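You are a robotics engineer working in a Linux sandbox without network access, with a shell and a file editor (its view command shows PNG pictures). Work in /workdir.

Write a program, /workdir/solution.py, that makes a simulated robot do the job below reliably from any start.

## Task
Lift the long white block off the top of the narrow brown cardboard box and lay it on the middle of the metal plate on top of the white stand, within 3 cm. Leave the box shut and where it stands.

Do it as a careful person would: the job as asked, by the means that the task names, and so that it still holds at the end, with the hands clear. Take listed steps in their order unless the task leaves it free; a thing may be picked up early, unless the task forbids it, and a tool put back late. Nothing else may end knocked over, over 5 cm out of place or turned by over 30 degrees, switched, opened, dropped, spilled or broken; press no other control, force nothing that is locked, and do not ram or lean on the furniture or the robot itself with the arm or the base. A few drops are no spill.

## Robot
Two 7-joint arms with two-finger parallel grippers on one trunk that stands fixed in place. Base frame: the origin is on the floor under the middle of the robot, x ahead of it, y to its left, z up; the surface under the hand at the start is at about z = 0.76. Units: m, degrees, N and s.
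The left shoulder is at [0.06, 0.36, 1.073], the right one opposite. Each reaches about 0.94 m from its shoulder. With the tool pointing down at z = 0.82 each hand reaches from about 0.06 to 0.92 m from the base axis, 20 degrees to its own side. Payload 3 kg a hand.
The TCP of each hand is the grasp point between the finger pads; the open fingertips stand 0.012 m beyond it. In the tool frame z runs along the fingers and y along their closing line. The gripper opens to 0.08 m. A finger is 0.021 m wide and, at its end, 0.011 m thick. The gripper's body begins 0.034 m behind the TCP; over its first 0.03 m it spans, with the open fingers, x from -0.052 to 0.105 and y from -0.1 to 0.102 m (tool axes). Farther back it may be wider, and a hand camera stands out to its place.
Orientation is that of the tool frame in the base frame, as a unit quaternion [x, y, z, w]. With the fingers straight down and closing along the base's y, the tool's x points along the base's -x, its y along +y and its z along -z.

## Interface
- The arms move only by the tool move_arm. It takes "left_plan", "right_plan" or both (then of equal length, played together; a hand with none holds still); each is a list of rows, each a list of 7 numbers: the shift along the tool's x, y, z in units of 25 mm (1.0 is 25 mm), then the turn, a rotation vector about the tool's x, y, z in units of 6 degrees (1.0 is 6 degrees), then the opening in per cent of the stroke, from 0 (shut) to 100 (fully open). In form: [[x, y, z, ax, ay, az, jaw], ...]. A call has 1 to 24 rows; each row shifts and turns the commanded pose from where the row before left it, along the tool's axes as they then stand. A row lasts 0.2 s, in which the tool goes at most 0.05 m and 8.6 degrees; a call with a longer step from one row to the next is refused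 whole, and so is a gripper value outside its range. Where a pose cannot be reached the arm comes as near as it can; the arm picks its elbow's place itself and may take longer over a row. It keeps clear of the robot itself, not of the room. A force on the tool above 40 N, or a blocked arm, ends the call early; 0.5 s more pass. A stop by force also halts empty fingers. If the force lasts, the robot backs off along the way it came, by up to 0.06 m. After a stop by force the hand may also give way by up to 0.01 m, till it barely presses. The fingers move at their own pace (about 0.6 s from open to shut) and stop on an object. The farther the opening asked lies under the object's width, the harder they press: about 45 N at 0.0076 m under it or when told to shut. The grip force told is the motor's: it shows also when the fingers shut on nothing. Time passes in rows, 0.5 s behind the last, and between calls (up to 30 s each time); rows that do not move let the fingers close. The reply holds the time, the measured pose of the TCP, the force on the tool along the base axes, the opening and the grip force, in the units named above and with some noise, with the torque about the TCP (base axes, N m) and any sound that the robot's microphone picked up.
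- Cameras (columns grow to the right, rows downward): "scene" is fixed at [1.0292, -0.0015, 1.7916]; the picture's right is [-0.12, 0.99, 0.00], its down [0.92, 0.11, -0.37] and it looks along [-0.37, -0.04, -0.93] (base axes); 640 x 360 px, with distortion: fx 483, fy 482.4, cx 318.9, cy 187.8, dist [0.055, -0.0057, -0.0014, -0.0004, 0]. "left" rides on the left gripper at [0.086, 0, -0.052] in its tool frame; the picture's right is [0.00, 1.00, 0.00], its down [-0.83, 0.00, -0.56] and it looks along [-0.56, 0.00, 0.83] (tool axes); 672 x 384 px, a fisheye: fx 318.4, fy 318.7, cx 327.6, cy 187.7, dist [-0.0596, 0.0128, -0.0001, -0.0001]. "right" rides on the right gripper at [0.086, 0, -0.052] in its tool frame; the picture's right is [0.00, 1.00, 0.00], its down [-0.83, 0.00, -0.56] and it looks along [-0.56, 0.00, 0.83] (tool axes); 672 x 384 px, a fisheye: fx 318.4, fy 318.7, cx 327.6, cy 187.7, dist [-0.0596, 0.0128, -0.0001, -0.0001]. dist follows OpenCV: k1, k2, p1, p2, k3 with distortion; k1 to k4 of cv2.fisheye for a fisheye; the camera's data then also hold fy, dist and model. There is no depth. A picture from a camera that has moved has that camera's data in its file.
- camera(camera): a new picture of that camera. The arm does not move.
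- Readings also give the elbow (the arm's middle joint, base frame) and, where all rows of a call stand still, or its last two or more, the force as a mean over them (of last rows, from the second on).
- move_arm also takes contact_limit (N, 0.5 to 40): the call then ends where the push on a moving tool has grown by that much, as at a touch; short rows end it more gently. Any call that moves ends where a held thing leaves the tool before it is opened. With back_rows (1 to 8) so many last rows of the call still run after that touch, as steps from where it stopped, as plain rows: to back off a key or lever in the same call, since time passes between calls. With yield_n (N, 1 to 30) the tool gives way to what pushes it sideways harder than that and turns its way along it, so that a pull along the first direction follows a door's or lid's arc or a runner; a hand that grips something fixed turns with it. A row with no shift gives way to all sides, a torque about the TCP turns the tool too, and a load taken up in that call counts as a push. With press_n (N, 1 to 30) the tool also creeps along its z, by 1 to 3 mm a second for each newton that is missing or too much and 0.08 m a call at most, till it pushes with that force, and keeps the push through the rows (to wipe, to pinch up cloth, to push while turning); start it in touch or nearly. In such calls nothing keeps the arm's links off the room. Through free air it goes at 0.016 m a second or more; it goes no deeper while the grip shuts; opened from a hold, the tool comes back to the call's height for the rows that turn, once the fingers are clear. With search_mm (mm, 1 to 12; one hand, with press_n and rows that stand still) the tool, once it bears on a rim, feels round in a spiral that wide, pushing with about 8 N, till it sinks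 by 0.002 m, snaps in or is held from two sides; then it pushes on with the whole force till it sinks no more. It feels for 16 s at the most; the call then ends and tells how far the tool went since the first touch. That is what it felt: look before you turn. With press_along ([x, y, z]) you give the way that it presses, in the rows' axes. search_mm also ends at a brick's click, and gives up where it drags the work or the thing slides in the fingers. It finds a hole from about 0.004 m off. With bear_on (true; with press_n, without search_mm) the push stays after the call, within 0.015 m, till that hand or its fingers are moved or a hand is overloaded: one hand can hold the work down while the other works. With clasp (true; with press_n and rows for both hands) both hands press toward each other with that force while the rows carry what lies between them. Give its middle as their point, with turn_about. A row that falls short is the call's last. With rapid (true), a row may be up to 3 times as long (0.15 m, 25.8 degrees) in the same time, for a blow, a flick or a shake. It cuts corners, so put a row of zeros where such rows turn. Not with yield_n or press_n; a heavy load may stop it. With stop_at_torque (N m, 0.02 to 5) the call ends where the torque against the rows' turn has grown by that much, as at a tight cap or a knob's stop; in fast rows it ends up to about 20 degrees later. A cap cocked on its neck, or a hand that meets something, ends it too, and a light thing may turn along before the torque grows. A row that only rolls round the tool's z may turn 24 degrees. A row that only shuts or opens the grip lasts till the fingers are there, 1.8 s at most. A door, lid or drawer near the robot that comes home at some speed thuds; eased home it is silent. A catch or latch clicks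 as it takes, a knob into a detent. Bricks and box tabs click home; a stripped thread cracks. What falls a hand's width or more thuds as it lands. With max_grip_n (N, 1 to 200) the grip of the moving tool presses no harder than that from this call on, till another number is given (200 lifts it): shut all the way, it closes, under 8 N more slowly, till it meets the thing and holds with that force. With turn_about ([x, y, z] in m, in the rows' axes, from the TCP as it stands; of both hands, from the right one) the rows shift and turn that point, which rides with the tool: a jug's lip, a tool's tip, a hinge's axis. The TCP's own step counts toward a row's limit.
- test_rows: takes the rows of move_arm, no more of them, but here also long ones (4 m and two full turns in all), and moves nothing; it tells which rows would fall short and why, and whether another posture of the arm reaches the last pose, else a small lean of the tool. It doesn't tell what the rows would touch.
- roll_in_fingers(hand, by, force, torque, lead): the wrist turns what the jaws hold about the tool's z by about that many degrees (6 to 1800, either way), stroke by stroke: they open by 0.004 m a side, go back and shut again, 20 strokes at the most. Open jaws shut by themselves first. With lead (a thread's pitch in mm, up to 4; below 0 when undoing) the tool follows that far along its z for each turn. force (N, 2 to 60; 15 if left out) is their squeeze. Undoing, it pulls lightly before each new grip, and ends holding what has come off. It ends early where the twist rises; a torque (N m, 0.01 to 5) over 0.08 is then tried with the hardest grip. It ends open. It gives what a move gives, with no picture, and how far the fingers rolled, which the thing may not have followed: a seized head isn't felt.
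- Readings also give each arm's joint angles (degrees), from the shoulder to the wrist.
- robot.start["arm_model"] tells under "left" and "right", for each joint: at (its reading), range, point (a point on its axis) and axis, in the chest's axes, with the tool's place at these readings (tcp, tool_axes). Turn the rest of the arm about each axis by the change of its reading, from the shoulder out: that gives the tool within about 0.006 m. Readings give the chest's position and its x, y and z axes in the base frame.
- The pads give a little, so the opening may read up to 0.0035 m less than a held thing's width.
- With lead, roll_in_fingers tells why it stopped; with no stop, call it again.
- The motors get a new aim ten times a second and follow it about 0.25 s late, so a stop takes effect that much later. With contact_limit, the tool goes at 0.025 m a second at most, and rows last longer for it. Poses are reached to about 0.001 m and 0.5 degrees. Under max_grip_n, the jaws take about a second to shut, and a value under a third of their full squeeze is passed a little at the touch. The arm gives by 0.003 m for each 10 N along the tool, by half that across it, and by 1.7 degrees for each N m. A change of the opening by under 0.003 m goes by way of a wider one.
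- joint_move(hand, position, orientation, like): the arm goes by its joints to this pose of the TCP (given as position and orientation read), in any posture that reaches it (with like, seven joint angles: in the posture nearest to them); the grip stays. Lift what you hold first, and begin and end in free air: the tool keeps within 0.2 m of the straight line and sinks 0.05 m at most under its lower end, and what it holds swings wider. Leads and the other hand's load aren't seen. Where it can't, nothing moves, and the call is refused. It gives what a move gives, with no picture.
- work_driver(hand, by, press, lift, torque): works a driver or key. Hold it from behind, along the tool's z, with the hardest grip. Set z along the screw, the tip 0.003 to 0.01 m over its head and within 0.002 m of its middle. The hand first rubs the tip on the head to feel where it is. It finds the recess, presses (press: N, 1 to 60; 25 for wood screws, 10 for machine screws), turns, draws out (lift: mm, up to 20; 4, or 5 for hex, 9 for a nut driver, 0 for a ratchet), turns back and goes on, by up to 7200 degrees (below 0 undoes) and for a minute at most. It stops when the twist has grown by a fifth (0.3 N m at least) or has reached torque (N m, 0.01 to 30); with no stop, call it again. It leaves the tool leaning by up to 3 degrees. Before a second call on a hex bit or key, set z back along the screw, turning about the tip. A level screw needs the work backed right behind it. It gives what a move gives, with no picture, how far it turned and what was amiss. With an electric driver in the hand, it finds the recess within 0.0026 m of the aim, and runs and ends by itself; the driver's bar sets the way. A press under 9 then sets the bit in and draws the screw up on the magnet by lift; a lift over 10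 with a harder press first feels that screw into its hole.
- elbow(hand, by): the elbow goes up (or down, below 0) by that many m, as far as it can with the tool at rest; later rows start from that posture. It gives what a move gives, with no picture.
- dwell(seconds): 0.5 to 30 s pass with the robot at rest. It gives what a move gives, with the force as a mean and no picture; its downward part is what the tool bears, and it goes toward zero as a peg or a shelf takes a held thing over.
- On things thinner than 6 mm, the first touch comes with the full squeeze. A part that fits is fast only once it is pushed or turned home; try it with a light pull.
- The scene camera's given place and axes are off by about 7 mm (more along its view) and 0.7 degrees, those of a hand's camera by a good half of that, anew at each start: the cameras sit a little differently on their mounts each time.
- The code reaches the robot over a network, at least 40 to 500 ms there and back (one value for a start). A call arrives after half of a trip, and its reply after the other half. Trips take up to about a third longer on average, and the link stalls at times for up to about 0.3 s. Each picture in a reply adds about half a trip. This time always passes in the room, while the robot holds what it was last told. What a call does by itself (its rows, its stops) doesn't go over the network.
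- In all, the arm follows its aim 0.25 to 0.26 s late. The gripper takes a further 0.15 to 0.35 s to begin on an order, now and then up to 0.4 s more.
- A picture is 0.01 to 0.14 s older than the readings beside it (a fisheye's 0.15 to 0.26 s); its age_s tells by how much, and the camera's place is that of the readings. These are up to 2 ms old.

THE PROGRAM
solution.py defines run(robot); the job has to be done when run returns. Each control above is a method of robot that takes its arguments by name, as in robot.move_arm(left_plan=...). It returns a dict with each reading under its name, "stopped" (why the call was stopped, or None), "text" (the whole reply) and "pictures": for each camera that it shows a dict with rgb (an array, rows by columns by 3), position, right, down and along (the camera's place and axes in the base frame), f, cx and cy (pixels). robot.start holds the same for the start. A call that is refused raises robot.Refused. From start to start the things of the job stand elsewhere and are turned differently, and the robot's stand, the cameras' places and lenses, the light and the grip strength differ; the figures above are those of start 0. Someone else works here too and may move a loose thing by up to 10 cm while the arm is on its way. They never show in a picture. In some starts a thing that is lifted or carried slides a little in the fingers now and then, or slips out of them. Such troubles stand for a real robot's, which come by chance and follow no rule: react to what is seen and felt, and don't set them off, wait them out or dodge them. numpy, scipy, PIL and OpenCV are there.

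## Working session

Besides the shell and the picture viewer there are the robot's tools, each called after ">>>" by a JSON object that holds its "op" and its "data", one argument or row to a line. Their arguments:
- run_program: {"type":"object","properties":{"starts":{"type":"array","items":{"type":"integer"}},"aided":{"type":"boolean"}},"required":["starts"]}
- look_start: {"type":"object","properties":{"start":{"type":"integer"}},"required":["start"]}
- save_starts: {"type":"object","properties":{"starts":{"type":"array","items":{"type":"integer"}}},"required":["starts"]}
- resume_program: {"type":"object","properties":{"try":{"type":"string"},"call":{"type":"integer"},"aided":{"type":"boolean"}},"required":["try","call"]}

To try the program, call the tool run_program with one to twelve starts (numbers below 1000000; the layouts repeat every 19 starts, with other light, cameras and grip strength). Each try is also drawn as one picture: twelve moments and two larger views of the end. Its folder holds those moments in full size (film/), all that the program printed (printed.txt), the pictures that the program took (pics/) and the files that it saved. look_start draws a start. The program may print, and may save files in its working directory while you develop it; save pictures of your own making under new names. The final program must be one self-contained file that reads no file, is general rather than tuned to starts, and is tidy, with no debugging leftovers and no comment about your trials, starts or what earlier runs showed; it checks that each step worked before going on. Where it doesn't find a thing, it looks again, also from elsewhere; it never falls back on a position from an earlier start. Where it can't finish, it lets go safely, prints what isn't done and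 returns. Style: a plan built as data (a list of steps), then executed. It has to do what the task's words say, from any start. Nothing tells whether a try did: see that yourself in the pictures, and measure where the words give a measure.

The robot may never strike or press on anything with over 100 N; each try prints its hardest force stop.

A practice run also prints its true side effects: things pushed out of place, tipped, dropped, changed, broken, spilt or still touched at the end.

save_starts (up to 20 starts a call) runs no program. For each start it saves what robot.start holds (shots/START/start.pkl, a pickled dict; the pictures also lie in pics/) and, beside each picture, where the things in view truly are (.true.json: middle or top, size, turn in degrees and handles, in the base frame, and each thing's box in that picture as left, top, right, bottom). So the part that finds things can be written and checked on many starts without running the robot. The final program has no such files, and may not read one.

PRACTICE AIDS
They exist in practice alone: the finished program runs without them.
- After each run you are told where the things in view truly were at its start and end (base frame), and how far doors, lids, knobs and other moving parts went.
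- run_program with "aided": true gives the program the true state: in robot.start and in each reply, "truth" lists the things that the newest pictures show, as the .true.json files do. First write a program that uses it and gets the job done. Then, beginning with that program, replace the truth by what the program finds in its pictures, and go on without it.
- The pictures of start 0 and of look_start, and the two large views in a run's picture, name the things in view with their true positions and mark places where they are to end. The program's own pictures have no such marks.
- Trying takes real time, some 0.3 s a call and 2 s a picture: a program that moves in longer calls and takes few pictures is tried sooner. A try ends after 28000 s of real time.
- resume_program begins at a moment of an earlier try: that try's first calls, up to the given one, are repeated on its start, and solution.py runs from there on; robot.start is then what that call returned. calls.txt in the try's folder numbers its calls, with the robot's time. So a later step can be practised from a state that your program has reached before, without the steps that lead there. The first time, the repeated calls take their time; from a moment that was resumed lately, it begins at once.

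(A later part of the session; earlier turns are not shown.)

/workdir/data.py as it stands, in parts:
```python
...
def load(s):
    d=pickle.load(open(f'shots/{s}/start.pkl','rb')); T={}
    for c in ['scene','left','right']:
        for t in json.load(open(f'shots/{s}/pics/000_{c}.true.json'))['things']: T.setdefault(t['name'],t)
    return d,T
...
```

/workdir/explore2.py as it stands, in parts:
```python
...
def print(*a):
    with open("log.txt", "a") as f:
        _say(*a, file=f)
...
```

```bash
cd /workdir; ls -la; md5sum main.py final_v4.py solution.py; cp main.py solution.py
```

```text
total 25960
drwxr-xr-x   7 agent agent    4096 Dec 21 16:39 .
drwxr-xr-x  22 root  root     4096 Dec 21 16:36 ..
drwxr-xr-x   2 agent agent    4096 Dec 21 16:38 __pycache__
-rw-r--r--   1 agent agent   32005 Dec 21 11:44 base_v1.py
-rw-r--r--   1 agent agent     445 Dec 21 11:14 data.py
-rw-r--r--   1 agent agent    1518 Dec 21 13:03 devtail.py
-rw-r--r--   1 agent agent    2713 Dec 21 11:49 exp.py
-rw-r--r--   1 agent agent     957 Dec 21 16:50 exp_grip.py
-rw-r--r--   1 agent agent    3306 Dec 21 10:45 explore1.py
-rw-r--r--   1 agent agent   13219 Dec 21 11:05 explore2.py
-rw-r--r--   1 agent agent   37705 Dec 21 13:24 final_v2.py
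-rw-r--r--   1 agent agent   37713 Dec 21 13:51 final_v3.py
-rw-r--r--   1 agent agent   38265 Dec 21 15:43 final_v4.py
-rw-r--r--   1 agent agent    4872 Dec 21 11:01 finders.py
-rw-r--r--   1 agent agent    1425 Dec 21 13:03 inject.py
-rw-r--r--   1 agent agent    1516 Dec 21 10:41 kin.py
-rw-r--r--   1 agent agent 1302281 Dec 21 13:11 m.png
-rw-r--r--   1 agent agent 2147761 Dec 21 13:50 m2005.png
-rw-r--r--   1 agent agent 3769660 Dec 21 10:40 m_left_0.png
-rw-r--r--   1 agent agent 3319894 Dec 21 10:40 m_left_10.png
-rw-r--r--   1 agent agent 3852948 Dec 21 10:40 m_right_0.png
-rw-r--r--   1 agent agent 3355555 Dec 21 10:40 m_right_10.png
-rw-r--r--   1 agent agent 3445479 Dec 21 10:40 m_scene_0.png
-rw-r--r--   1 agent agent 3015785 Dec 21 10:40 m_scene_10.png
-rw-r--r--   1 agent agent   38265 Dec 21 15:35 main.py
-rw-r--r--   1 agent agent     396 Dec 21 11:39 mk.py
-rw-r--r--   1 agent agent 1269139 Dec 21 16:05 mm.png
-rw-r--r--   1 agent agent     369 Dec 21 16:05 mm.py
-rw-r--r--   1 agent agent     502 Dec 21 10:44 mont.py
drwxr-xr-x   2 agent agent    4096 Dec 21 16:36 pics
drwxr-xr-x 169 agent agent    4096 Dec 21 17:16 runs
-rw-r--r--   1 agent agent    1150 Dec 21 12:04 scan.py
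drwxr-xr-x  61 agent agent    4096 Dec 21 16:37 shots
-rw-r--r--   1 agent agent    1168 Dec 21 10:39 show.py
-rw-r--r--   1 agent agent   39222 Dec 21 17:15 solution.py
drwxr-xr-x   3 agent agent    4096 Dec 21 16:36 start0
-rw-r--r--   1 agent agent     642 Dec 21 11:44 stats_.py
-rw-r--r--   1 agent agent     812 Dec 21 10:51 t1.py
-rw-r--r--   1 agent agent     731 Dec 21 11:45 t10.py
-rw-r--r--   1 agent agent     549 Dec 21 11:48 t11.py
-rw-r--r--   1 agent agent     850 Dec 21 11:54 t12.py
-rw-r--r--   1 agent agent     580 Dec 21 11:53 t13.py
-rw-r--r--   1 agent agent    1024 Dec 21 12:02 t14.py
-rw-r--r--   1 agent agent     460 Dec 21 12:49 t15.py
-rw-r--r--   1 agent agent    1814 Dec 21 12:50 t16.py
-rw-r--r--   1 agent agent     848 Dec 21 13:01 t17.py
-rw-r--r--   1 agent agent     591 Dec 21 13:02 t18.py
-rw-r--r--   1 agent agent     644 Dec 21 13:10 t19.py
-rw-r--r--   1 agent agent     440 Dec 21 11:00 t2.py
-rw-r--r--   1 agent agent     925 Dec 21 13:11 t20.py
-rw-r--r--   1 agent agent    1569 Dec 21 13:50 t21.py
-rw-r--r--   1 agent agent    2045 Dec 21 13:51 t22.py
-rw-r--r--   1 agent agent    3047 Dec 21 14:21 t23.py
-rw-r--r--   1 agent agent    1227 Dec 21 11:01 t3.py
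-rw-r--r--   1 agent agent     752 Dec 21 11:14 t4.py
-rw-r--r--   1 agent agent     841 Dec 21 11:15 t5.py
-rw-r--r--   1 agent agent    1068 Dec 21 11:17 t6.py
-rw-r--r--   1 agent agent     841 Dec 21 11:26 t7.py
-rw-r--r--   1 agent agent     485 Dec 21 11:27 t8.py
-rw-r--r--   1 agent agent     717 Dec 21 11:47 t9.py
-rw-r--r--   1 agent agent    2191 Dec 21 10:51 vis.py
-rw-r--r--   1 agent agent  642917 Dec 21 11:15 z.png
2209c2f699419afe513f7ee7319922d4  main.py
2209c2f699419afe513f7ee7319922d4  final_v4.py
7fd9c596b4e5bd627167c4c3fb7b94ec  solution.py
```

```bash
cd /workdir; sed -n 1,430p main.py
```

```text
"""Lift the white block off the cardboard box and lay it on the middle of the stand's plate.

The plate is near the end of the arm's reach, so the hand leans forward with its camera on
top, where it looks straight down. The block is soft, so the squeeze is limited; only its top
face is white. If it slips out, it is looked for and picked up again from where it has landed.
Lengths are in m and angles in degrees; a heading is a direction in the floor's plane.
"""
from collections import namedtuple
from itertools import product

import cv2
import numpy as np
from scipy.spatial import cKDTree
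from scipy.spatial.transform import Rotation

UP = np.array([0.0, 0.0, 1.0])
TABLE_Z = 0.76

# The shapes of the things. The plate's marks are given from its middle, as x + iy.
LENGTH, WIDTH, THICKNESS = 0.117, 0.024, 0.016
LID_SIZE = (0.196, 0.071)
BOARD_THICKNESS = 0.017
STAND_SIZE, STAND_AHEAD = (0.30, 0.25), 0.053
SCREWS = [0.060 + 0.058j, -0.051 - 0.058j, 0.060 - 0.058j, -0.051 + 0.058j]
HOLES = [0.0096 + 0.0305 * np.exp(1j * np.radians(a)) for a in range(30, 360, 60)]
GREY_ON_BROWN = np.array([[0.0, 0.5, 1.3]])  # the weights of red, green and blue that show it best

# The robot.
LEAN = 33.0         # of the fingers from the vertical
REACH = 0.898       # from the shoulder to the TCP at that lean, with a little to spare
TIP_DROP = 0.0158   # from the TCP down to the fingers' lowest edge at that lean
TOW_LEANS = (50.0, 42.0, 35.0)  # with these the fingertips get to the foot of a wall
TOW_TURNS = (0.0, 15.0, 30.0)   # and with these toward a corner
AJAR, OPEN = 68, 100
GRIP_N, TOUCH_N, PRESS_N, BUMP_N = 18, 2.5, 4, 8

# The job's limits.
GOOD_ENOUGH, ALLOWED = 0.018, 0.03
STRAY = 0.25        # how far from its place on the box the block can have got
MAX_SETBACKS = 12

Seen = namedtuple("Seen", "middle heading size score")  # a level rectangle: a thing's top
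Grip = namedtuple("Grip", "point heading")
Step = namedtuple("Step", "name action again")


class Setback(Exception):
    """A step did not have its effect."""


class OutOfReach(Setback):
    """There is no way to grip the block where it lies."""


# ---------------------------------------------------------------- geometry

def axes_of(heading):
    c, s = np.cos(np.radians(heading)), np.sin(np.radians(heading))
    return np.array([c, s, 0.0]), np.array([-s, c, 0.0])


def wrapped(angle):
    return (angle + 180) % 360 - 180


def apart(a, b):
    """The distance between two points as seen from above."""
    return float(np.linalg.norm((a - b)[:2]))


def at_height(point, z):
    return np.array([point[0], point[1], z])


def patch(middle, heading, along, across):
    u, v = axes_of(heading)
    return middle + np.asarray(along)[:, None, None] * u + np.asarray(across)[None, :, None] * v


def over(thing, points, margin=0.0):
    """Which points lie in the thing's outline as seen from above."""
    local = (points - thing.middle) @ np.transpose(axes_of(thing.heading))
    return np.all(np.abs(local) < np.array(thing.size) / 2 + margin, axis=-1)


def raised(block):
    """Whether it lies up on the box or the stand rather than down on the table or the board."""
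    return block.middle[2] > TABLE_Z + 0.06


def orientation(heading, lean):
    return Rotation.from_euler("ZYX", [heading, -lean, 180], degrees=True)


def grid(xs, ys, zs):
    return np.stack(np.meshgrid(xs, ys, zs), -1).reshape(-1, 3)


# Points on the half-open fingers, the gripper's body and its camera, in the tool's axes.
HAND_POINTS = np.vstack([
    grid([-0.0105, 0.0105], [-0.039, -0.027, 0.027, 0.039], [0.012]),
    grid([-0.015, 0.015], [-0.06, 0.06], [-0.015]),
    grid(np.linspace(-0.052, 0.035, 8), np.linspace(-0.102, 0.102, 15), [-0.034, -0.07, -0.11]),
    grid(np.linspace(0.07, 0.105, 4), np.linspace(-0.02, 0.02, 5), [-0.045, -0.08]),
])


# ---------------------------------------------------------------- seeing

class View:
    """A picture with its camera: maps between pixels and the base frame."""

    def __init__(self, picture):
        self.rgb = np.ascontiguousarray(picture["rgb"], dtype=np.uint8)
        self.levels = self.rgb.astype(np.float32)
        self.place = np.array(picture["position"], float)
        self.axes = np.array([picture[k] for k in ("right", "down", "along")], float)
        self.focal = np.array([picture["f"], picture.get("fy", picture["f"])], float)
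        self.centre = np.array([picture["cx"], picture["cy"]], float)
        self.dist = np.array(picture.get("dist", np.zeros(5)), float)
        self.fisheye = picture.get("model") == "fisheye"

    def pixels(self, points):
        v = (points - self.place) @ self.axes.T
        if self.fisheye:
            r = np.hypot(v[..., 0], v[..., 1]) + 1e-12
            angle = np.arctan2(r, v[..., 2])
            bent = angle * np.polyval([*self.dist[3::-1], 1.0], angle ** 2)
            xy = v[..., :2] * (bent / r)[..., None]
        else:
            k1, k2, p1, p2, k3 = self.dist
            x, y = (np.clip(v[..., i] / np.maximum(v[..., 2], 1e-6), -1.5, 1.5) for i in (0, 1))
            r2 = x * x + y * y
            gain = np.polyval([k3, k2, k1, 1.0], r2)
            xy = np.stack([x * gain + 2 * p1 * x * y + p2 * (r2 + 2 * x * x),
                           y * gain + 2 * p2 * x * y + p1 * (r2 + 2 * y * y)], -1)
        return xy * self.focal + self.centre

    def slopes(self, pixels):
        """How far each pixel's ray runs in x and y for each metre that it falls."""
        xy = ((np.asarray(pixels, float) - self.centre) / self.focal).reshape(-1, 1, 2)
        undistort = cv2.fisheye.undistortPoints if self.fisheye else cv2.undistortPoints
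        xy = undistort(xy, np.eye(3), self.dist).reshape(-1, 2)
        rays = np.column_stack([xy, np.ones(len(xy))]) @ self.axes
        return rays[:, :2] / np.maximum(-rays[:, 2:], 1e-3)

    def point(self, slope, depth):
        return self.place + depth * np.array([slope[0], slope[1], -1.0])

    def colours(self, points):
        return cv2.remap(self.levels, self.pixels(points).astype(np.float32), None, cv2.INTER_LINEAR)


def dark_spots(view):
    """Pixels of the small dark spots that have a light surface all round them."""
    grey = view.levels.mean(2)
    contrast = np.zeros_like(grey)
    for radius in (3, 5, 8, 12, 18):
        ring = cv2.circle(np.zeros((2 * radius + 1,) * 2, np.uint8), (radius, radius), radius, 1)
        around = cv2.erode(cv2.GaussianBlur(grey, (0, 0), 0.6), ring)
        inside = cv2.GaussianBlur(grey, (0, 0), radius / 4)
        contrast = np.maximum(contrast, (around - inside) * (around > 70))
    rows, cols = np.nonzero((contrast == cv2.dilate(contrast, np.ones((7, 7)))) & (contrast > 5))
    return np.column_stack([cols, rows])[np.argsort(-contrast[rows, cols])[:90]]


def plate_in(view):
    """The plate, known by its four screws and its ring of holes; None if it isn't seen."""
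    pixels = dark_spots(view)
    if len(pixels) < 6:
        return None
    slopes = view.slopes(pixels)
    spots, tree, marks = slopes @ [1, 1j], cKDTree(slopes), np.array(SCREWS + HOLES)
    first, second = np.nonzero(~np.eye(len(spots), dtype=bool))
    best, plate = 5.5, None
    for a, b in (SCREWS[:2], SCREWS[2:]):
        gain = (spots[first] - spots[second]) / (a - b)
        height = view.place[2] - 1 / (np.abs(gain) + 1e-9) - TABLE_Z
        likely = (height > 0.06) & (height < 0.28)
        if not likely.any():
            continue
        gain = gain[likely, None]
        expected = spots[first[likely], None] + gain * (marks - a)
        miss, nearest = tree.query(np.stack([expected.real, expected.imag], -1))
        miss /= 0.004 * np.abs(gain) + 1 / view.focal[0]
        scores = np.clip(1 - miss ** 2, 0, None).sum(1)
        k = scores.argmax()
        if scores[k] > best:
            best, hit = scores[k], miss[k] < 1
            scale, origin = np.polyfit(marks[hit], spots[nearest[k][hit]], 1)
            middle = view.point([origin.real, origin.imag], 1 / abs(scale))
            plate = Seen(middle, np.degrees(np.angle(scale)), (0.18, 0.18), best)
    return plate


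def light_outlines(view):
    """The outlines, in pixels, of what is whiter than each of many thresholds, leads left out."""
    white = cv2.GaussianBlur(view.rgb.min(2), (0, 0), 0.7)
    lead = int(np.clip(0.003 * view.focal[0] / (view.place[2] - TABLE_Z), 2, 6)) * 2 + 1
    white = cv2.morphologyEx(white, cv2.MORPH_OPEN, np.ones((lead, lead), np.uint8))
    for threshold in range(60, 255, 8):
        mask = (white > threshold).astype(np.uint8)
        for outline in cv2.findContours(mask, cv2.RETR_LIST, cv2.CHAIN_APPROX_NONE)[0]:
            if len(outline) > 60 and cv2.contourArea(outline, True) < 0:
                yield outline[:, 0]


def colourless(colours):
    channels = np.moveaxis(colours, -1, 0).copy()
    return channels.min(0) > 0.7 * channels.max(0)


def dark_grey(colours):
    return colourless(colours) & (colours[..., 1] < 110)


def is_white(view, bar):
    strip = view.colours(patch(bar.middle, bar.heading, np.linspace(-0.045, 0.045, 30), [-0.003, 0.003]))
    colour = np.median(strip.reshape(-1, 3), 0)
    return colour.max() > 130 and colourless(colour) and strip.min(-1).std() < 15


def white_bars(view):
    """White blobs of the block's shape. Its length gives their height; the score is how
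    many thresholds show them."""
    pixel, groups = 1 / view.focal[0], []
    for outline in light_outlines(view):
        slopes = view.slopes(outline).astype(np.float32)
        slope, (long, short), heading = cv2.minAreaRect(slopes)
        if long < short:
            long, short, heading = short, long, heading + 90
        depth = LENGTH / (long + pixel)
        bar = Seen(view.point(slope, depth), heading, (LENGTH, short * depth), 1)
        if (0.012 < bar.size[1] < 0.042 and -0.05 < bar.middle[2] - TABLE_Z < 0.26
                and cv2.contourArea(slopes) > 0.8 * long * short):
            for place, group in groups:
                if np.linalg.norm(np.subtract(slope, place)) < 0.15 * long:
                    group.append(bar)
                    break
            else:
                groups.append((slope, [bar]))
    bars = [group[len(group) // 2]._replace(score=len(group)) for _, group in groups]
    return [bar for bar in bars if bar.score >= 2 and is_white(view, bar)]


def rectangle_in(view, near, size, span, step, fill=None, faint=False):
    """The best outline of that size on the level of near and within span of it. It is found
    by its edges, so also white on white. fill tells which colours may lie inside. A faint
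    outline has to be lighter than what lies round it, but one clear end will do."""
    half_l, half_w, n = (round(x / step) for x in (size[0] / 2, size[1] / 2, span))
    along, across = (np.arange(-n - half - 4, n + half + 5) * step for half in (half_l, half_w))
    beyond = np.hypot(*np.mgrid[-n:n + 1, -n:n + 1]) > n

    def edges(image, dx, dy, sign):
        change = cv2.Sobel(cv2.blur(image, (1, 7) if dx else (7, 1)), -1, dx, dy)
        change = cv2.transform(change, -sign * GREY_ON_BROWN) if faint else np.linalg.norm(change, axis=2)
        return np.maximum(change, 0) / (np.abs(change) + 48)

    def shifted(image, i, j):
        return image[half_l + 4 + i:, half_w + 4 + j:][:2 * n + 1, :2 * n + 1]

    best = Seen(near, 0.0, size, -np.inf)
    for heading in np.arange(-90, 90, 3.0):
        image = view.colours(patch(near, heading, along, across))
        sides, ends, clutter = [], [], ~fill(image) if fill else 0
        for sign in (1, -1):
            side, end = edges(image, 1, 0, sign), edges(image, 0, 1, sign)
            clutter = np.maximum(clutter, np.maximum(side, end))
            side = cv2.dilate(cv2.blur(side, (1, 2 * half_l - 8)), np.ones((1, 2)))
            end = cv2.dilate(cv2.blur(end, (max(2 * half_w - 8, 4), 1)), np.ones((3, 1)))
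            sides.append(shifted(side, 0, sign * half_w))
            ends.append(shifted(end, sign * half_l, 0))
        rim = np.prod(sides, 0) * (np.mean(ends, 0) ** 2 if faint else np.prod(ends, 0))
        clutter = cv2.blur(clutter, (max(2 * half_w - 9, 3), 2 * half_l - 9))
        score = np.abs(rim) ** 0.25 - shifted(clutter, 0, 0) - beyond
        i, j = np.unravel_index(score.argmax(), score.shape)
        if score[i, j] > best.score:
            u, v = axes_of(heading)
            best = Seen(near + step * ((i - n) * u + (j - n) * v), heading, size, float(score[i, j]))
    return best


def block_on(view, surfaces, span, step, **looks):
    """The best outline of the block lying flat or on its side, near one of those points."""
    ways = product(surfaces, [(WIDTH, THICKNESS), (THICKNESS, WIDTH)])
    return max((rectangle_in(view, surface + height * UP, (LENGTH, width), span, step, **looks)
                for surface, (width, height) in ways), key=lambda bar: bar.score)


def held_end(view, root, heading, width):
    """The far end of the held block's top, from the point root on it just ahead of the
    fingers (ahead, left, up); None if it isn't seen. Its width gives its distance. An outline
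    of uneven width has run into something bright below, and is left out."""
    u, v = axes_of(heading)
    depth, pixel = view.place[2] - root[2], 1 / view.focal[0]
    seed, start, ends = tuple(view.pixels(root).tolist()), (root - view.place) @ u / depth, []
    for outline in light_outlines(view):
        if cv2.pointPolygonTest(outline, seed, False) > 0:
            slopes = view.slopes(outline)
            ahead, left = slopes @ u[:2], slopes @ v[:2]
            cuts = [left[np.abs(ahead - at) < 0.02] for at in np.linspace(start, ahead.max() - 0.05, 8)]
            widths = np.array([np.ptp(cut) + pixel if len(cut) else 0.0 for cut in cuts])
            if abs(widths[0] * depth / width - 1) < 0.2 and np.ptp(widths) < 0.4 * widths[0]:
                slope = ahead.max() * u + (cuts[-1].max() + cuts[-1].min()) / 2 * v
                end = view.point(slope, width / widths[-1]) - root
                ends.append([end @ u, end @ v, end[2]])
    return np.median(ends, 0) if len(ends) >= 3 else None


# ---------------------------------------------------------------- moving

class Arm:
    """One arm. Its heading is counted on past a full turn, as the wrist has to turn."""

    def __init__(self, robot, side):
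        self.robot, self.side = robot, side
        self.sign = 1 if side == "left" else -1
        self.shoulder = np.array([0.06, 0.36 * self.sign, 1.073])
        self.home = np.array([0.56, 0.24 * self.sign, TABLE_Z + 0.39])
        self.aside = np.array([0.42, 0.46 * self.sign, TABLE_Z + 0.44])
        self.heading, self.jaw = 180.0 * self.sign, OPEN
        self.note(robot.start)

    def note(self, reply):
        self.position = np.array(reply[self.side + "_position"], float)
        self.turned = Rotation.from_quat(reply[self.side + "_orientation"])
        self.opening = float(reply[self.side + "_gripper_width"])
        self.stopped = reply["stopped"]
        x, y, z = self.turned.apply([1, 0, 0])
        self.heading += wrapped(np.degrees(np.arctan2(y, x)) - self.heading)
        self.lean = np.degrees(np.arcsin(z))

    def outward(self, point):
        """The heading from the shoulder to the point."""
        x, y, _ = point - self.shoulder
        return np.degrees(np.arctan2(y, x))

    def rows(self, targets, heading, lean, step, turn):
        """Rows along straight lines through the targets; the hand turns on the first."""
        rows, start, turned = [], self.position, self.turned
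        angles, goal = np.array([self.heading, self.lean]), np.array([heading, lean])
        for target in targets:
            n = int(np.ceil(max(np.linalg.norm(target - start) / step, np.abs(goal - angles).sum() / turn, 1)))
            for k in range(1, n + 1):
                after = orientation(*(angles + (goal - angles) * k / n))
                shift = turned.inv().apply((target - start) / n) / 0.025
                twist = (turned.inv() * after).as_rotvec(degrees=True) / 6
                rows.append([*shift.tolist(), *twist.tolist(), self.jaw])
                turned = after
            start, angles = target, goal
        return rows

    def can_reach(self, targets, heading, lean=LEAN):
        rows = self.rows(targets, heading, lean, step=0.15, turn=30)
        return "every row is in reach" in self.robot.test_rows(**{self.side + "_plan": rows})["text"]

    def play(self, rows, **options):
        """Runs the rows; false if something stopped them."""
        for i in range(0, len(rows), 24):
            self.note(self.robot.move_arm(**{self.side + "_plan": rows[i:i + 24]}, **options))
            if self.stopped:
                return False
        return True

    def go(self, target, heading=None, lean=LEAN, step=0.04, **options):
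        """Moves in a straight line and checks that the hand has arrived."""
        heading = self.heading if heading is None else heading
        if not self.play(self.rows([target], heading, lean, step, turn=7), **options):
            raise Setback(self.stopped)
        if np.linalg.norm(self.position - target) > 0.012 or abs(self.heading - heading) > 6:
            raise Setback("the hand fell short of its aim")

    def rise(self, z):
        if self.position[2] < z - 0.01:
            self.go(at_height(self.position, z), lean=self.lean)

    def feel_down(self, z, force=TOUCH_N):
        """Sinks slowly toward that height; true if something ended it on the way."""
        rows = self.rows([at_height(self.position, z)], self.heading, self.lean, step=0.002, turn=7)
        return not self.play(rows, contact_limit=force)

    def set_jaws(self, opening):
        self.jaw = opening
        self.play([[0, 0, 0, 0, 0, 0, opening]], max_grip_n=GRIP_N)

    def holds(self):
        return self.jaw == 0 and 0.005 < self.opening < 0.032

    def look(self, camera=None):
        camera = camera or self.side
        return View(self.robot.camera(camera=camera)["pictures"][camera])


# ---------------------------------------------------------------- the job

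class Job:
    """The steps, and what has been learnt of the room so far."""

    def __init__(self, robot):
        self.robot = robot
        self.arms = [Arm(robot, "right"), Arm(robot, "left")]
        self.ready = False          # whether the working arm has been turned to its work
        self.plate = self.block = self.lid = None
        self.origin = None          # the block's place on the box
        self.mistaken = []          # places where a close look showed no block
        self.z_error = None         # the hand camera's error in height, learnt by touch
        self.grip = None
        self.held = None            # the block's middle from the TCP (ahead, left)
        self.sag = 0.0
        self.regrips = 0

    # What is known of the room.

    def plate_z(self):
        return self.plate.middle[2] - (self.z_error or 0.0)

    def stand(self):
        middle = self.plate.middle + STAND_AHEAD * axes_of(self.plate.heading)[0]
        return Seen(middle, self.plate.heading, STAND_SIZE, self.plate.score)

    def on_plate(self):
        return over(self.plate, self.block.middle) and self.block.middle[2] > self.plate.middle[2]

    def safe_z(self):
        """A height at which the empty hand passes over everything."""
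        return self.plate_z() + 0.08 if self.plate else TABLE_Z + 0.36

    def lowest_z(self, point, heading, lean=LEAN):
        """How low the TCP may go there before the hand meets a thing that stands over the block."""
```

```bash
cd /workdir; sed -n 430,860p main.py
```

```text
        """How low the TCP may go there before the hand meets a thing that stands over the block."""
        hand = orientation(heading, lean).apply(HAND_POINTS)
        z = TABLE_Z
        for thing in (self.stand(), self.lid):
            if thing and thing.middle[2] > self.block.middle[2]:
                inside = over(thing, point + hand, margin=0.01)
                if inside.any():
                    z = max(z, thing.middle[2] + 0.006 - hand[inside, 2].min())
        return z

    # Getting about and looking.

    def get_ready(self, arm, heading=0):
        """Takes the other hand aside and turns this one, upright and near the trunk."""
        if self.ready:
            self.arm.rise(self.safe_z())
            self.arm.go(self.arm.home, lean=0)
        if not self.ready or arm is not self.arm:
            idle = self.arms[arm is self.arms[0]]
            idle.go(idle.aside, heading=0 if self.ready else None, lean=0)
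        self.arm, self.ready = arm, True
        arm.go(arm.home, heading=heading, lean=0)

    def travel(self, target, heading, lean=LEAN):
        """Up, across and slowly down, as far as these are needed."""
        arm, z = self.arm, self.safe_z()
        arm.rise(z)
        arm.go(at_height(target, max(z, target[2])), heading=heading, lean=lean)
        if target[2] < z:
            arm.go(target, heading=heading, lean=lean, step=0.01, contact_limit=BUMP_N)

    def view_of(self, point, z):
        """A picture from straight over the point with the TCP at z; None if out of reach."""
        if not self.ready:
            self.get_ready(self.arm)
        heading = self.arm.outward(point)
        target = at_height(point, z) - 0.05 * axes_of(heading)[0]
        if not self.arm.can_reach([target], heading):
            return None
        self.travel(target, heading)
        return self.arm.look()

    def views(self, spots, first_time):
        """Pictures from the fixed camera and from over the spots, then from all over the table."""
        if first_time:
            yield from map(View, self.robot.start["pictures"].values())
        yield self.arm.look("scene")
        table = [(np.array([x, y, 0.0]), TABLE_Z + 0.38) for x in (0.62, 0.82) for y in (0, -0.22, 0.22)]
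        for point, z in spots + table:
            view = self.view_of(point, z)
            if view:
                yield view
                yield self.arm.look("scene")

    def beside_plate(self):
        """Spots from which the plate doesn't glare."""
        u, v = axes_of(self.arm.outward(self.plate.middle))
        return [(self.plate.middle - 0.04 * u + side * 0.13 * v, self.plate_z() + 0.13)
                for side in (self.arm.sign, -self.arm.sign)]

    def may_be(self, block, near, within):
        """Whether that can be the block: it is near the point or, as yet untouched, on the box."""
        if any(apart(block.middle, place) < 0.03 for place in self.mistaken):
            return False
        if not self.grip and raised(block) and block.score >= 3:
            return True
        return near is not None and apart(block.middle, near) < within and apart(block.middle, self.origin) < STRAY

    def white_block(self, view, near, within):
        """The likeliest white bar, leaving out the stand's own white edges."""
        stand, bars = self.stand(), []
        for bar in white_bars(view):
            ray = bar.middle - view.place
            at_top = view.place + ray * (stand.middle[2] - view.place[2]) / ray[2]
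            on_stand = over(stand, np.array([bar.middle, at_top]), margin=0.005).any()
            if self.may_be(bar, near, within) and not on_stand:
                bars.append(bar)
        return max(bars, key=lambda bar: bar.score, default=None)

    def block_on_plate(self, view):
        if apart(view.place, self.plate.middle) > 0.2:
            return None
        front = self.plate.middle - 0.04 * axes_of(self.plate.heading)[0]
        block = block_on(view, [front], 0.09, 0.001, fill=colourless)
        return block if block.score > 0.55 else None

    def overturned_block(self, view, near, within):
        """The block with a dark face up: it is darker than the box, but lighter than the
        table and the board."""
        block = block_on(view, [self.origin - THICKNESS * UP], 0.12, 0.002, fill=dark_grey)
        if block.score > 0.7:
            return block
        table = at_height(view.place, TABLE_Z + (self.z_error or 0.0))
        block = block_on(view, [table, table + BOARD_THICKNESS * UP], 0.2, 0.002, fill=dark_grey, faint=True)
        return block if block.score > 0.29 and self.may_be(block, near, within) else None

    def block_in(self, view, near, within):
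        block = self.white_block(view, near, within)
        if not block and self.grip and view.fisheye:
            block = self.block_on_plate(view) or self.overturned_block(view, near, within)
        return block

    def measure_lid(self):
        for z in (TABLE_Z + 0.36, TABLE_Z + 0.43):
            view = self.view_of(self.origin, z)
            lid = view and rectangle_in(view, self.origin - THICKNESS * UP, LID_SIZE, 0.12, 0.002)
            if lid and lid.score > 0.3:
                return lid
        raise Setback("the box isn't seen")

    def choose_grip(self):
        """As near the block's middle as the reach to the plate and the things about it allow."""
        arm, block = self.arm, self.block
        outward = arm.outward(block.middle)
        headings = [h for h in block.heading % 180 + 180 * np.arange(-3, 3) if -70 < (h - outward) * arm.sign < 290]
        headings.sort(key=lambda h: abs(wrapped(h - outward)) + 0.2 * abs(h - arm.heading))
        least = float(np.clip(apart(arm.shoulder, self.plate.middle) - REACH, 0, 0.045))
        for heading in headings:
            for back in np.linspace(least, 0.046, 5):
                point = block.middle - back * axes_of(heading)[0]
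                if (self.lowest_z(point, heading) < point[2]
                        and arm.can_reach([at_height(point, self.safe_z()), point], heading)):
                    return Grip(point, heading)
        raise OutOfReach("the hand can't get at the block where it lies")

    def choose_tow(self, goal):
        """Where, and at what heading and lean, the shut fingertips can press on the block's
        half that is nearer to the goal."""
        arm, block = self.arm, self.block
        along = axes_of(block.heading)[0]
        along *= np.sign(along @ (goal - block.middle))
        for turn, out, ahead, lean in product(TOW_TURNS, (0.002, 0.007), (0.02, 0.033, 0.046), TOW_LEANS):
            heading = arm.heading + arm.sign * turn
            point = block.middle + ahead * along - out * axes_of(heading)[0] + (TIP_DROP - 0.003) * UP
            path = [at_height(point, self.safe_z()), point, at_height(goal, point[2])]
            if self.lowest_z(point, heading, lean) < point[2] and arm.can_reach(path, heading, lean):
                return point, heading, lean
        raise Setback("not even the fingertips can get at the block")

    def tow_block(self):
        """Draws the block along under the fingertips, to beside the near end of the box. The
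        hand of that side does it, facing the box's wall."""
        lid, carrier = self.lid, self.arm
        u, v = axes_of(lid.heading)
        side = 1 if (self.block.middle - lid.middle) @ v > 0 else -1
        goal = lid.middle - (LID_SIZE[0] / 2 + 0.06) * u + side * (LID_SIZE[1] / 2 + 0.075) * v
        arm = next(arm for arm in self.arms if arm.sign == side)
        self.get_ready(arm, lid.heading + 270 * side)
        point, heading, lean = self.choose_tow(goal)
        z = point[2] - (self.z_error or 0.0)
        arm.set_jaws(0)
        self.travel(at_height(point, z + 0.03), heading, lean)
        if not arm.feel_down(max(z - 0.02, TABLE_Z + TIP_DROP + 0.006), PRESS_N):
            raise Setback("the fingertips did not land on the block")
        arm.go(at_height(goal, arm.position[2]), lean=lean, step=0.01, contact_limit=BUMP_N)
        arm.rise(self.safe_z())
        arm.set_jaws(AJAR)
        self.get_ready(carrier)
        self.block = self.block._replace(middle=self.block.middle + at_height(goal - point, 0))

    def set_down(self, z):
        """Lowers the block till it rests, with the TCP at about z, and lets go of it."""
        arm = self.arm
        for force in (TOUCH_N, 1.6 * TOUCH_N, 2.4 * TOUCH_N):
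            touched = arm.feel_down(z - 0.025, force)
            if not arm.holds():
                raise Setback("the block slipped out")
            if not touched:
                raise Setback("there is nothing under the block")
            if arm.position[2] < z + 0.005:
                break
        arm.set_jaws(AJAR)
        if arm.opening < 0.04:
            raise Setback("the fingers did not open")
        arm.go(arm.position + 0.04 * UP, step=0.02)

    def empty_hand(self):
        """Lays a block that is still held back where it was taken from."""
        arm = self.arm
        if arm.jaw == 0:
            arm.note(self.robot.dwell(seconds=0.5))
        if arm.holds():
            z = max(arm.position[2], self.grip.point[2] + 0.01)
            arm.go(at_height(self.grip.point, z), heading=self.grip.heading, step=0.025)
            self.set_down(self.grip.point[2])
        if arm.jaw == 0:
            arm.set_jaws(AJAR)

    # The steps.

    def find_plate(self):
        for view in self.views([], first_time=self.plate is None):
            plate = plate_in(view)
            if plate:
                self.plate = plate
                return
        raise Setback("the plate isn't seen")

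    def choose_arm(self):
        self.get_ready(min(self.arms, key=lambda arm: apart(arm.shoulder, self.plate.middle)))

    def measure_plate(self):
        self.empty_hand()
        outward = axes_of(self.arm.outward(self.plate.middle))[0]
        for back, height in ((0.015, 0.14), (0.06, 0.12), (0.04, 0.19)):
            view = self.view_of(self.plate.middle - back * outward, self.plate_z() + height)
            plate = view and plate_in(view)
            if plate:
                self.plate = plate
                return
        raise Setback("the plate isn't seen from near by")

    def find_block(self):
        self.empty_hand()
        spots = []
        if self.block:
            last = self.arm.position if self.grip else self.block.middle
            spots = [(last, self.safe_z() + 0.08), *self.beside_plate(), (self.origin, self.safe_z() + 0.08)]
        for view in self.views(spots, first_time=self.block is None):
            block = self.block_in(view, self.origin, STRAY)
            if block:
                self.block = block
                if self.origin is None:
                    self.origin = block.middle
                return
        self.mistaken = []
        raise Setback("the block isn't seen")

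    def measure_block(self):
        """Looks at the block from high over it. A fallen block may show only faintly, so this
        look has to agree with the one before. The box is measured if it may be in the way."""
        if self.on_plate():
            return
        for z in (self.safe_z() + 0.01, self.safe_z() + 0.09):
            view = self.view_of(self.block.middle, z)
            block = view and self.block_in(view, self.block.middle, within=0.04 if self.grip else 0.15)
            if block:
                self.block = block
                if not raised(block):
                    self.lid = self.measure_lid()
                elif not self.on_plate():
                    self.origin = block.middle
                return
        self.mistaken.append(self.block.middle)
        raise Setback("the block isn't where it seemed to be")

    def free_block(self):
        """A block that has landed too near the box or the stand is first drawn clear."""
        try:
            self.choose_grip()
        except OutOfReach:
            if raised(self.block):
                raise
            self.tow_block()
            self.measure_block()

    def hover_over_block(self):
        """Looks once more from just over the block, and follows it if it has been moved."""
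        arm = self.arm
        arm.jaw = AJAR
        for _ in range(3):
            before, heading = self.block, self.choose_grip().heading
            hover = before.middle - 0.028 * axes_of(heading)[0] + 0.055 * UP
            hover[2] = max(hover[2], self.lowest_z(hover, heading))
            self.travel(hover, heading)
            block = self.block_in(arm.look(), before.middle, within=0.12)
            if not block and self.grip:  # an overturned block may not show from so near
                return
            if not block or abs(block.middle[2] - before.middle[2]) > 0.022:
                break
            self.block = block
            if apart(before.middle, block.middle) < 0.012:
                return
        raise Setback("the block isn't there any more")

    def reach_block(self):
        """Sinks, with a finger on each side of the block, till the fingertips touch."""
        arm, grip = self.arm, self.choose_grip()
        arm.go(at_height(grip.point, arm.position[2]), heading=grip.heading)
        top = self.block.middle[2] - (self.z_error or 0.0)
        if not arm.feel_down(top - 0.032):
            raise Setback("the fingers found nothing for the block to lie on")
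        if arm.position[2] > top + (0.022 if self.z_error is None else 0.009):
            raise Setback("the hand met something over the block")
        touch = arm.position[2]
        arm.go(at_height(grip.point, touch + 0.0015))
        self.grip = Grip(arm.position, grip.heading)

    def grip_block(self):
        arm = self.arm
        arm.set_jaws(0)
        if not arm.holds():
            arm.set_jaws(AJAR)
            raise Setback("the fingers shut on no block")
        if self.z_error is None:
            self.z_error = self.block.middle[2] - (self.grip.point[2] - 0.0015 - TIP_DROP + THICKNESS)

    def lift_block(self):
        """Lifts the block over the plate's level and sees how it sits in the fingers."""
        arm, block, gripped = self.arm, self.block, self.arm.opening
        arm.go(at_height(arm.position, self.plate_z() + TIP_DROP + 0.032), step=0.02)
        if not arm.holds():
            raise Setback("the block slipped out")
        flat = block.size[1] > (WIDTH + THICKNESS) / 2
        planned = block.middle - self.grip.point
        root = arm.position + 0.022 * axes_of(arm.heading)[0] + planned[2] * UP
        end = held_end(arm.look(), root, arm.heading, WIDTH if flat else THICKNESS)
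        self.held, self.sag = np.array(axes_of(arm.heading)) @ planned, 0.0
        if end is not None:
            self.held = np.array([np.hypot(0.022 + end[0], end[2]) - LENGTH / 2, end[1]])
            self.sag = abs(end[2])
        beyond_reach = apart(arm.shoulder, self.plate.middle) - self.held[0] - REACH
        rolled = arm.opening < gripped - 0.0045
        if (rolled or self.sag > 0.014 or beyond_reach > 0.012) and self.regrips < 2:
            self.regrips += 1
            raise Setback("the block has shifted in the fingers")

    def carry_block(self):
        arm = self.arm
        heading = arm.outward(self.plate.middle)
        u, v = axes_of(heading)
        back = max(self.held[0], apart(arm.shoulder, self.plate.middle) - REACH - 0.004)
        aim = self.plate.middle - back * u - self.held[1] * v
        if self.sag > 0.008:
            arm.go(arm.position + self.sag * UP, step=0.02)
        arm.go(at_height(aim, arm.position[2]), heading=heading, step=0.025)
        if not arm.holds():
            raise Setback("the block slipped out")

    def lay_block(self):
        self.set_down(self.plate_z() + TIP_DROP + 0.0015)

    def check_block(self):
        """Measures how far the block lies from the middle of the plate, which may have been moved."""
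        self.arm.jaw = OPEN
        for point, z in self.beside_plate() + [(self.plate.middle, self.plate_z() + 0.12)]:
            view = self.view_of(point, z)
            if not view:
                continue
            plate = plate_in(view)
            if plate and apart(plate.middle, self.plate.middle) > 0.01:
                self.plate = plate._replace(middle=at_height(plate.middle, self.plate.middle[2]))
            block = self.block_on_plate(view)
            if block:
                self.block = block
                miss = apart(block.middle, self.plate.middle)
                if miss > (GOOD_ENOUGH if self.regrips < 4 else ALLOWED):
                    self.regrips += 1
                    raise Setback(f"the block lies {miss * 100:.1f} cm off the plate's middle")
                print(f"The block lies {miss * 100:.1f} cm from the plate's middle.")
                return
        raise Setback("the block isn't seen on the plate")

    def withdraw(self):
        if self.ready:
            self.get_ready(self.arm)

    def give_up(self):
        for action in (self.empty_hand, self.withdraw):
            try:
                action()
            except (Setback, self.robot.Refused) as why:
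                print(f"While clearing the hand: {why}.")


# Each step names the one to go back to if it fails.
PLAN = [
    Step("find the plate", Job.find_plate, again="find the plate"),
    Step("choose an arm", Job.choose_arm, again="choose an arm"),
    Step("measure the plate", Job.measure_plate, again="find the plate"),
    Step("find the block", Job.find_block, again="find the block"),
    Step("measure the block", Job.measure_block, again="find the block"),
    Step("make room to grip it", Job.free_block, again="choose an arm"),
    Step("get over the block", Job.hover_over_block, again="find the block"),
    Step("reach the block", Job.reach_block, again="find the block"),
    Step("grip the block", Job.grip_block, again="find the block"),
    Step("lift the block", Job.lift_block, again="find the block"),
    Step("carry the block", Job.carry_block, again="find the block"),
    Step("lay the block on the plate", Job.lay_block, again="measure the plate"),
    Step("check where it lies", Job.check_block, again="find the block"),
    Step("withdraw", Job.withdraw, again="withdraw"),
]


def run(robot):
    job, names = Job(robot), [step.name for step in PLAN]
    at = setbacks = 0
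    while at < len(PLAN):
        step = PLAN[at]
        try:
            step.action(job)
            at += 1
        except (Setback, robot.Refused) as why:
            print(f"Could not {step.name}: {why}.")
            setbacks += 1
            if setbacks > MAX_SETBACKS:
                job.give_up()
                print("Not done: " + ", ".join(names[at:]) + ".")
                return
            at = names.index(step.again)
    print("Done.")
```

```bash
cd /workdir; cat mk.py; echo ------; cat inject.py; echo ------; cat devtail.py; echo ------; cat data.py; echo ------; cat t23.py; echo -----; cat mm.py; ls runs | tail -30
```

```text
# builds solution.py = main + logging (+ injected test faults):  mk.py 3:R 4:L 5:C0.5 ...
import sys
from data import load
cases={}
for a in sys.argv[1:]:
    s,c=a.split(':'); cases[tuple(round(x,3) for x in load(int(s))[0]['left_position'])]=c
src=open('main.py').read()+open('devtail.py').read()
if cases: src+='\n_CASES=%r\n'%cases+open('inject.py').read()
open('solution.py','w').write(src)
------
def _inject(st):
    state = {"done": False}
    def act(job):
        if state["done"]: return st.action(job)
        state["done"] = True
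        here = np.array(job.robot.start["left_position"])
        c = _CASES[min(_CASES, key=lambda k: np.linalg.norm(here - k))]
        if c[0] == "M":
            if st.name.startswith("get over"):
                job.block = job.block._replace(middle=job.block.middle + [*map(float, c[1:].split(",")), 0])
            return st.action(job)
        if st.name.startswith("get over"): return st.action(job)
        T = {t["name"]: t for t in job.robot.start["truth"]}
        arm = job.arm; lid = np.array(T["cardboard box lid"]["centre"]); p = arm.position.copy(); h = arm.heading
        x = float(c[1:] or 0)
        if c[0] in "RL":
            p[1] = lid[1] - 0.035 * (p[0] - lid[0]) + (0.0355 + x / 1000) * (1 if c[0] == "L" else -1)
        elif c[0] in "NF":
            p[0] = lid[0] + (0.098 + x / 1000) * (1 if c[0] == "F" else -1) - job.held[0]
        else:
            p[:2] += x * (job.plate.middle - p)[:2]; h += x * (arm.outward(job.plate.middle) - h)
        _log("INJECT", c, p)
        arm.go(p, heading=h, step=0.025)
        arm.play([[0, 0, 0, 0, 0, 0, 60]]); arm.play([[0, 0, 0, 0, 0, 0, 0]])
        raise Setback("test release " + c)
    return st._replace(action=act)
PLAN[:] = [_inject(s) if s.name.startswith(("carry", "get over")) else s for s in PLAN]
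------


# ---- dev logging
def _log(*a):
    with open("log.txt", "a") as f:
        f.write(" ".join(str(x) for x in a) + "\n")
np.set_printoptions(precision=4, suppress=True, legacy="1.25")
class _Spy:
    def __init__(s, r): s.r = r; s.start = r.start; s.Refused = r.Refused
    def __getattr__(s, n):
        def f(**k):
            r = getattr(s.r, n)(**k)
            tr = [(t["centre"], t["top_z"]) for t in r.get("truth", []) if t["name"] == "white block"]
            side = "left" if "left_plan" in k else "right"
            if n == "move_arm":
                _log("   mv", r["clock"], side[0], r[side + "_position"], r[side + "_gripper_width"], r[side + "_finger_force"], (r["stopped"] or "")[:75], tr)
            elif n == "test_rows":
                if "every row" not in r["text"]: _log("   test", r["text"][:200])
            else: _log("   " + n, k, tr)
            return r
        return f
def _wrap(st):
    def act(job):
        _log(st.name)
        try: st.action(job)
        except Exception as e: _log("  !!", repr(e)); raise
        finally:
            if st.name.startswith(("find the b", "measure the b", "get over", "check")): _log("  ->", job.block, job.lid or "")
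            if st.name.endswith("the plate") and "lay" not in st.name: _log("  ->", job.plate)
            if st.name.startswith("lift"): _log("  -> held", job.held, "sag %.4f" % job.sag, "zerr", job.z_error)
    return st._replace(action=act)
PLAN[:] = [_wrap(s) for s in PLAN]
_run = run
def run(robot): _run(_Spy(robot))
------
import pickle, json, glob, numpy as np
def load(s):
    d=pickle.load(open(f'shots/{s}/start.pkl','rb')); T={}
    for c in ['scene','left','right']:
        for t in json.load(open(f'shots/{s}/pics/000_{c}.true.json'))['things']: T.setdefault(t['name'],t)
    return d,T
S=sorted(int(p.split('/')[1]) for p in glob.glob('shots/*'))
import cv2
def pic(f):
    d=json.load(open(f[:-4]+'.json')); d['rgb']=cv2.imread(f)[...,::-1].copy(); return d
------
import numpy as np, main as m
from itertools import product
from data import load
rng=np.random.default_rng(0)
class A: 
    sign=-1; shoulder=np.array([0.06,-0.36,1.073]); heading=0
    outward=m.Arm.outward
def job(T):
    j=m.Job.__new__(m.Job); j.arm=A()
    pl=T['mounting plate']; c=np.array(pl.get('centre',pl.get('top')))
    j.plate=m.Seen(np.array([c[0],c[1],0.928]),0.,(0.18,0.18),9)
    b=np.array(T['cardboard box']['centre']); j.lid=m.Seen(np.array([b[0],b[1],0.875]),-3.,m.LID_SIZE,1)
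    return j
def grippable(j,block):
    j.block=block; outward=j.arm.outward(block.middle)
    hs=[h for h in block.heading%180+180*np.arange(-3,3) if -70<(h-outward)*-1<290]
    least=float(np.clip(m.apart(j.arm.shoulder,j.plate.middle)-m.REACH,0,0.045))
    return any(j.lowest_z(block.middle-b*m.axes_of(h)[0],h)<block.middle[2] for h in hs for b in np.linspace(least,0.046,5))
def towable(j,block,turns,aheads=(0.02,0.033,0.046)):
    j.block=block; lid=j.lid; u,v=m.axes_of(lid.heading)
    goal=lid.middle-(0.098+0.05)*u-(0.0355+0.055)*v
    along=m.axes_of(block.heading)[0]; along*=np.sign(along@(goal-block.middle))
    for t in turns:
        h=lid.heading+90-t
        for out,ahead,lean in product((0.002,0.007),aheads,m.TOW_LEANS):
            p=block.middle+ahead*along-out*m.axes_of(h)[0]+(m.TIP_DROP-0.003)*m.UP
            if j.lowest_z(p,h,lean)<p[2]: return True
    return False
if __name__=='__main__':
    res=[]
    for s in range(19):
        d,T=load(s)
        if 'cardboard box' not in T or 'mounting plate' not in T: continue
        j=job(T); o=np.array(T['white block']['centre'])
        for k in range(60):
            f=rng.uniform(); p=o+f*(j.plate.middle-o); p[:2]+=rng.normal(0,0.012,2); p[2]=0.793
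            if m.over(j.lid,p) or m.over(j.stand(),p): res.append((1,1,1,1,1)); continue
            h=f*j.arm.outward(j.plate.middle)+rng.normal(0,15)
            b=m.Seen(p,h,(0.117,0.024),1)
            ends=np.array([p+s_*0.058*m.axes_of(h)[0] for s_ in(-1,1)])
            # push out of the walls
            for _ in range(40):
                ends=np.array([b.middle+s_*0.058*m.axes_of(h)[0] for s_ in(-1,0,1)])
                if m.over(j.lid,ends,0.012).any(): b=b._replace(middle=b.middle+[0,-0.003,0])
                elif m.over(j.stand(),ends,0.0).any(): b=b._replace(middle=b.middle+[-0.003,0,0])
                else: break
            g=grippable(j,b)
            res.append((0,g,g or towable(j,b,(0,)),g or towable(j,b,(0,15,30)),g or towable(j,b,(0,15,30,45,60,90),(0.02,0.033,0.046,0.052))))
    print(len(res),np.mean(res,0))
    d,T=load(0); j=job(T); u,v=m.axes_of(-3)
    for a,c in ((0.05,0.055),(0.06,0.07),(0.07,0.075),(0.08,0.08),(0.05,0.09),(0.09,0.055)):
        goal=j.lid.middle-(0.098+a)*u-(0.0355+c)*v; goal[2]=0.793
        bad=[]
        for h in range(-90,90,6):
            al=m.axes_of(h)[0]; al*=np.sign(al@np.array([-0.15,-0.03,0]))
            if not all(grippable(j,m.Seen(goal-k*al,h,(0.117,0.024),1)) for k in (0.02,0.046)): bad.append(h)
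        print(a,c,goal,bad)
-----
import sys
from PIL import Image, ImageDraw
fs=sys.argv[1:]
W,H=448,256; C=3 if len(fs)<=9 else 4
M=Image.new('RGB',(C*W,((len(fs)+C-1)//C)*H))
for i,f in enumerate(fs):
    im=Image.open(f).convert('RGB').resize((W,H))
    ImageDraw.Draw(im).text((5,5),f.replace('runs/','').replace('/pics/',' ')[:-4],fill=(255,255,0))
    M.paste(im,(i%C*W,i//C*H))
M.save('mm.png')
031_start2
031_start21
032_start3000
032_start3001
032_start3002
032_start3003
032_start3004
032_start3005
032_start3006
032_start3007
032_start3008
033_start2005
033_start3001
033_start3005
034_start1001
034_start1013
034_start3000
034_start3005
035_start1001
035_start1013
035_start3000
035_start3005
036_start1001
036_start1013
036_start3000
036_start3005
037_start1001
037_start1013
037_start3000
037_start3005
```

```bash
cd /workdir; python3 - <<'E'
import json,glob
for s in range(19):
    f=glob.glob(f'shots/{s}/pics/*scene.true.json')
    t=json.load(open(f[0]))
    if s==0: print(json.dumps(t)[:2500])
E
```

```text
{"time_s": 0.0, "things": [{"name": "white block", "centre": [0.705, 0.092, 0.883], "corners": [[0.764, 0.101, 0.883], [0.647, 0.106, 0.883], [0.646, 0.082, 0.883], [0.763, 0.077, 0.883]], "top_z": 0.891, "box": [381, 183, 402, 242]}, {"name": "mounting plate", "top": [0.9, -0.09, 0.928], "size": [0.15, 0.15], "yaw": -90.0}, {"name": "cardboard box lid", "centre": [0.661, 0.105, 0.874], "handles": [[0.75, 0.1, 0.874]], "moves": "turns", "axis": [-0.05, -1.0, 0.0], "pivot": [0.559, 0.109, 0.874], "now": -0.0, "shut_open": [0.0, 150.0], "box": [376, 147, 421, 239]}, {"name": "yellow sticky flag", "centre": [0.535, -0.102, 0.777], "size": [0.056, 0.021, 0.0], "yaw": 85.0, "tilt": 0, "foot_top_z": [0.777, 0.777], "box": [296, 143, 321, 154]}, {"name": "yellow sticky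 flag", "centre": [0.599, -0.119, 0.779], "size": [0.063, 0.02, 0.004], "yaw": 178.0, "tilt": 0, "foot_top_z": [0.776, 0.782], "box": [291, 160, 303, 186]}, {"name": "black board", "centre": [0.634, -0.127, 0.768], "size": [0.378, 0.312, 0.017], "yaw": -92.0, "tilt": 0, "foot_top_z": [0.76, 0.777], "box": [193, 116, 382, 268]}, {"name": "cardboard box", "centre": [0.657, 0.105, 0.816], "size": [0.071, 0.196, 0.113], "yaw": -93.0, "tilt": 0, "foot_top_z": [0.76, 0.873], "box": [371, 149, 413, 255]}]}
```

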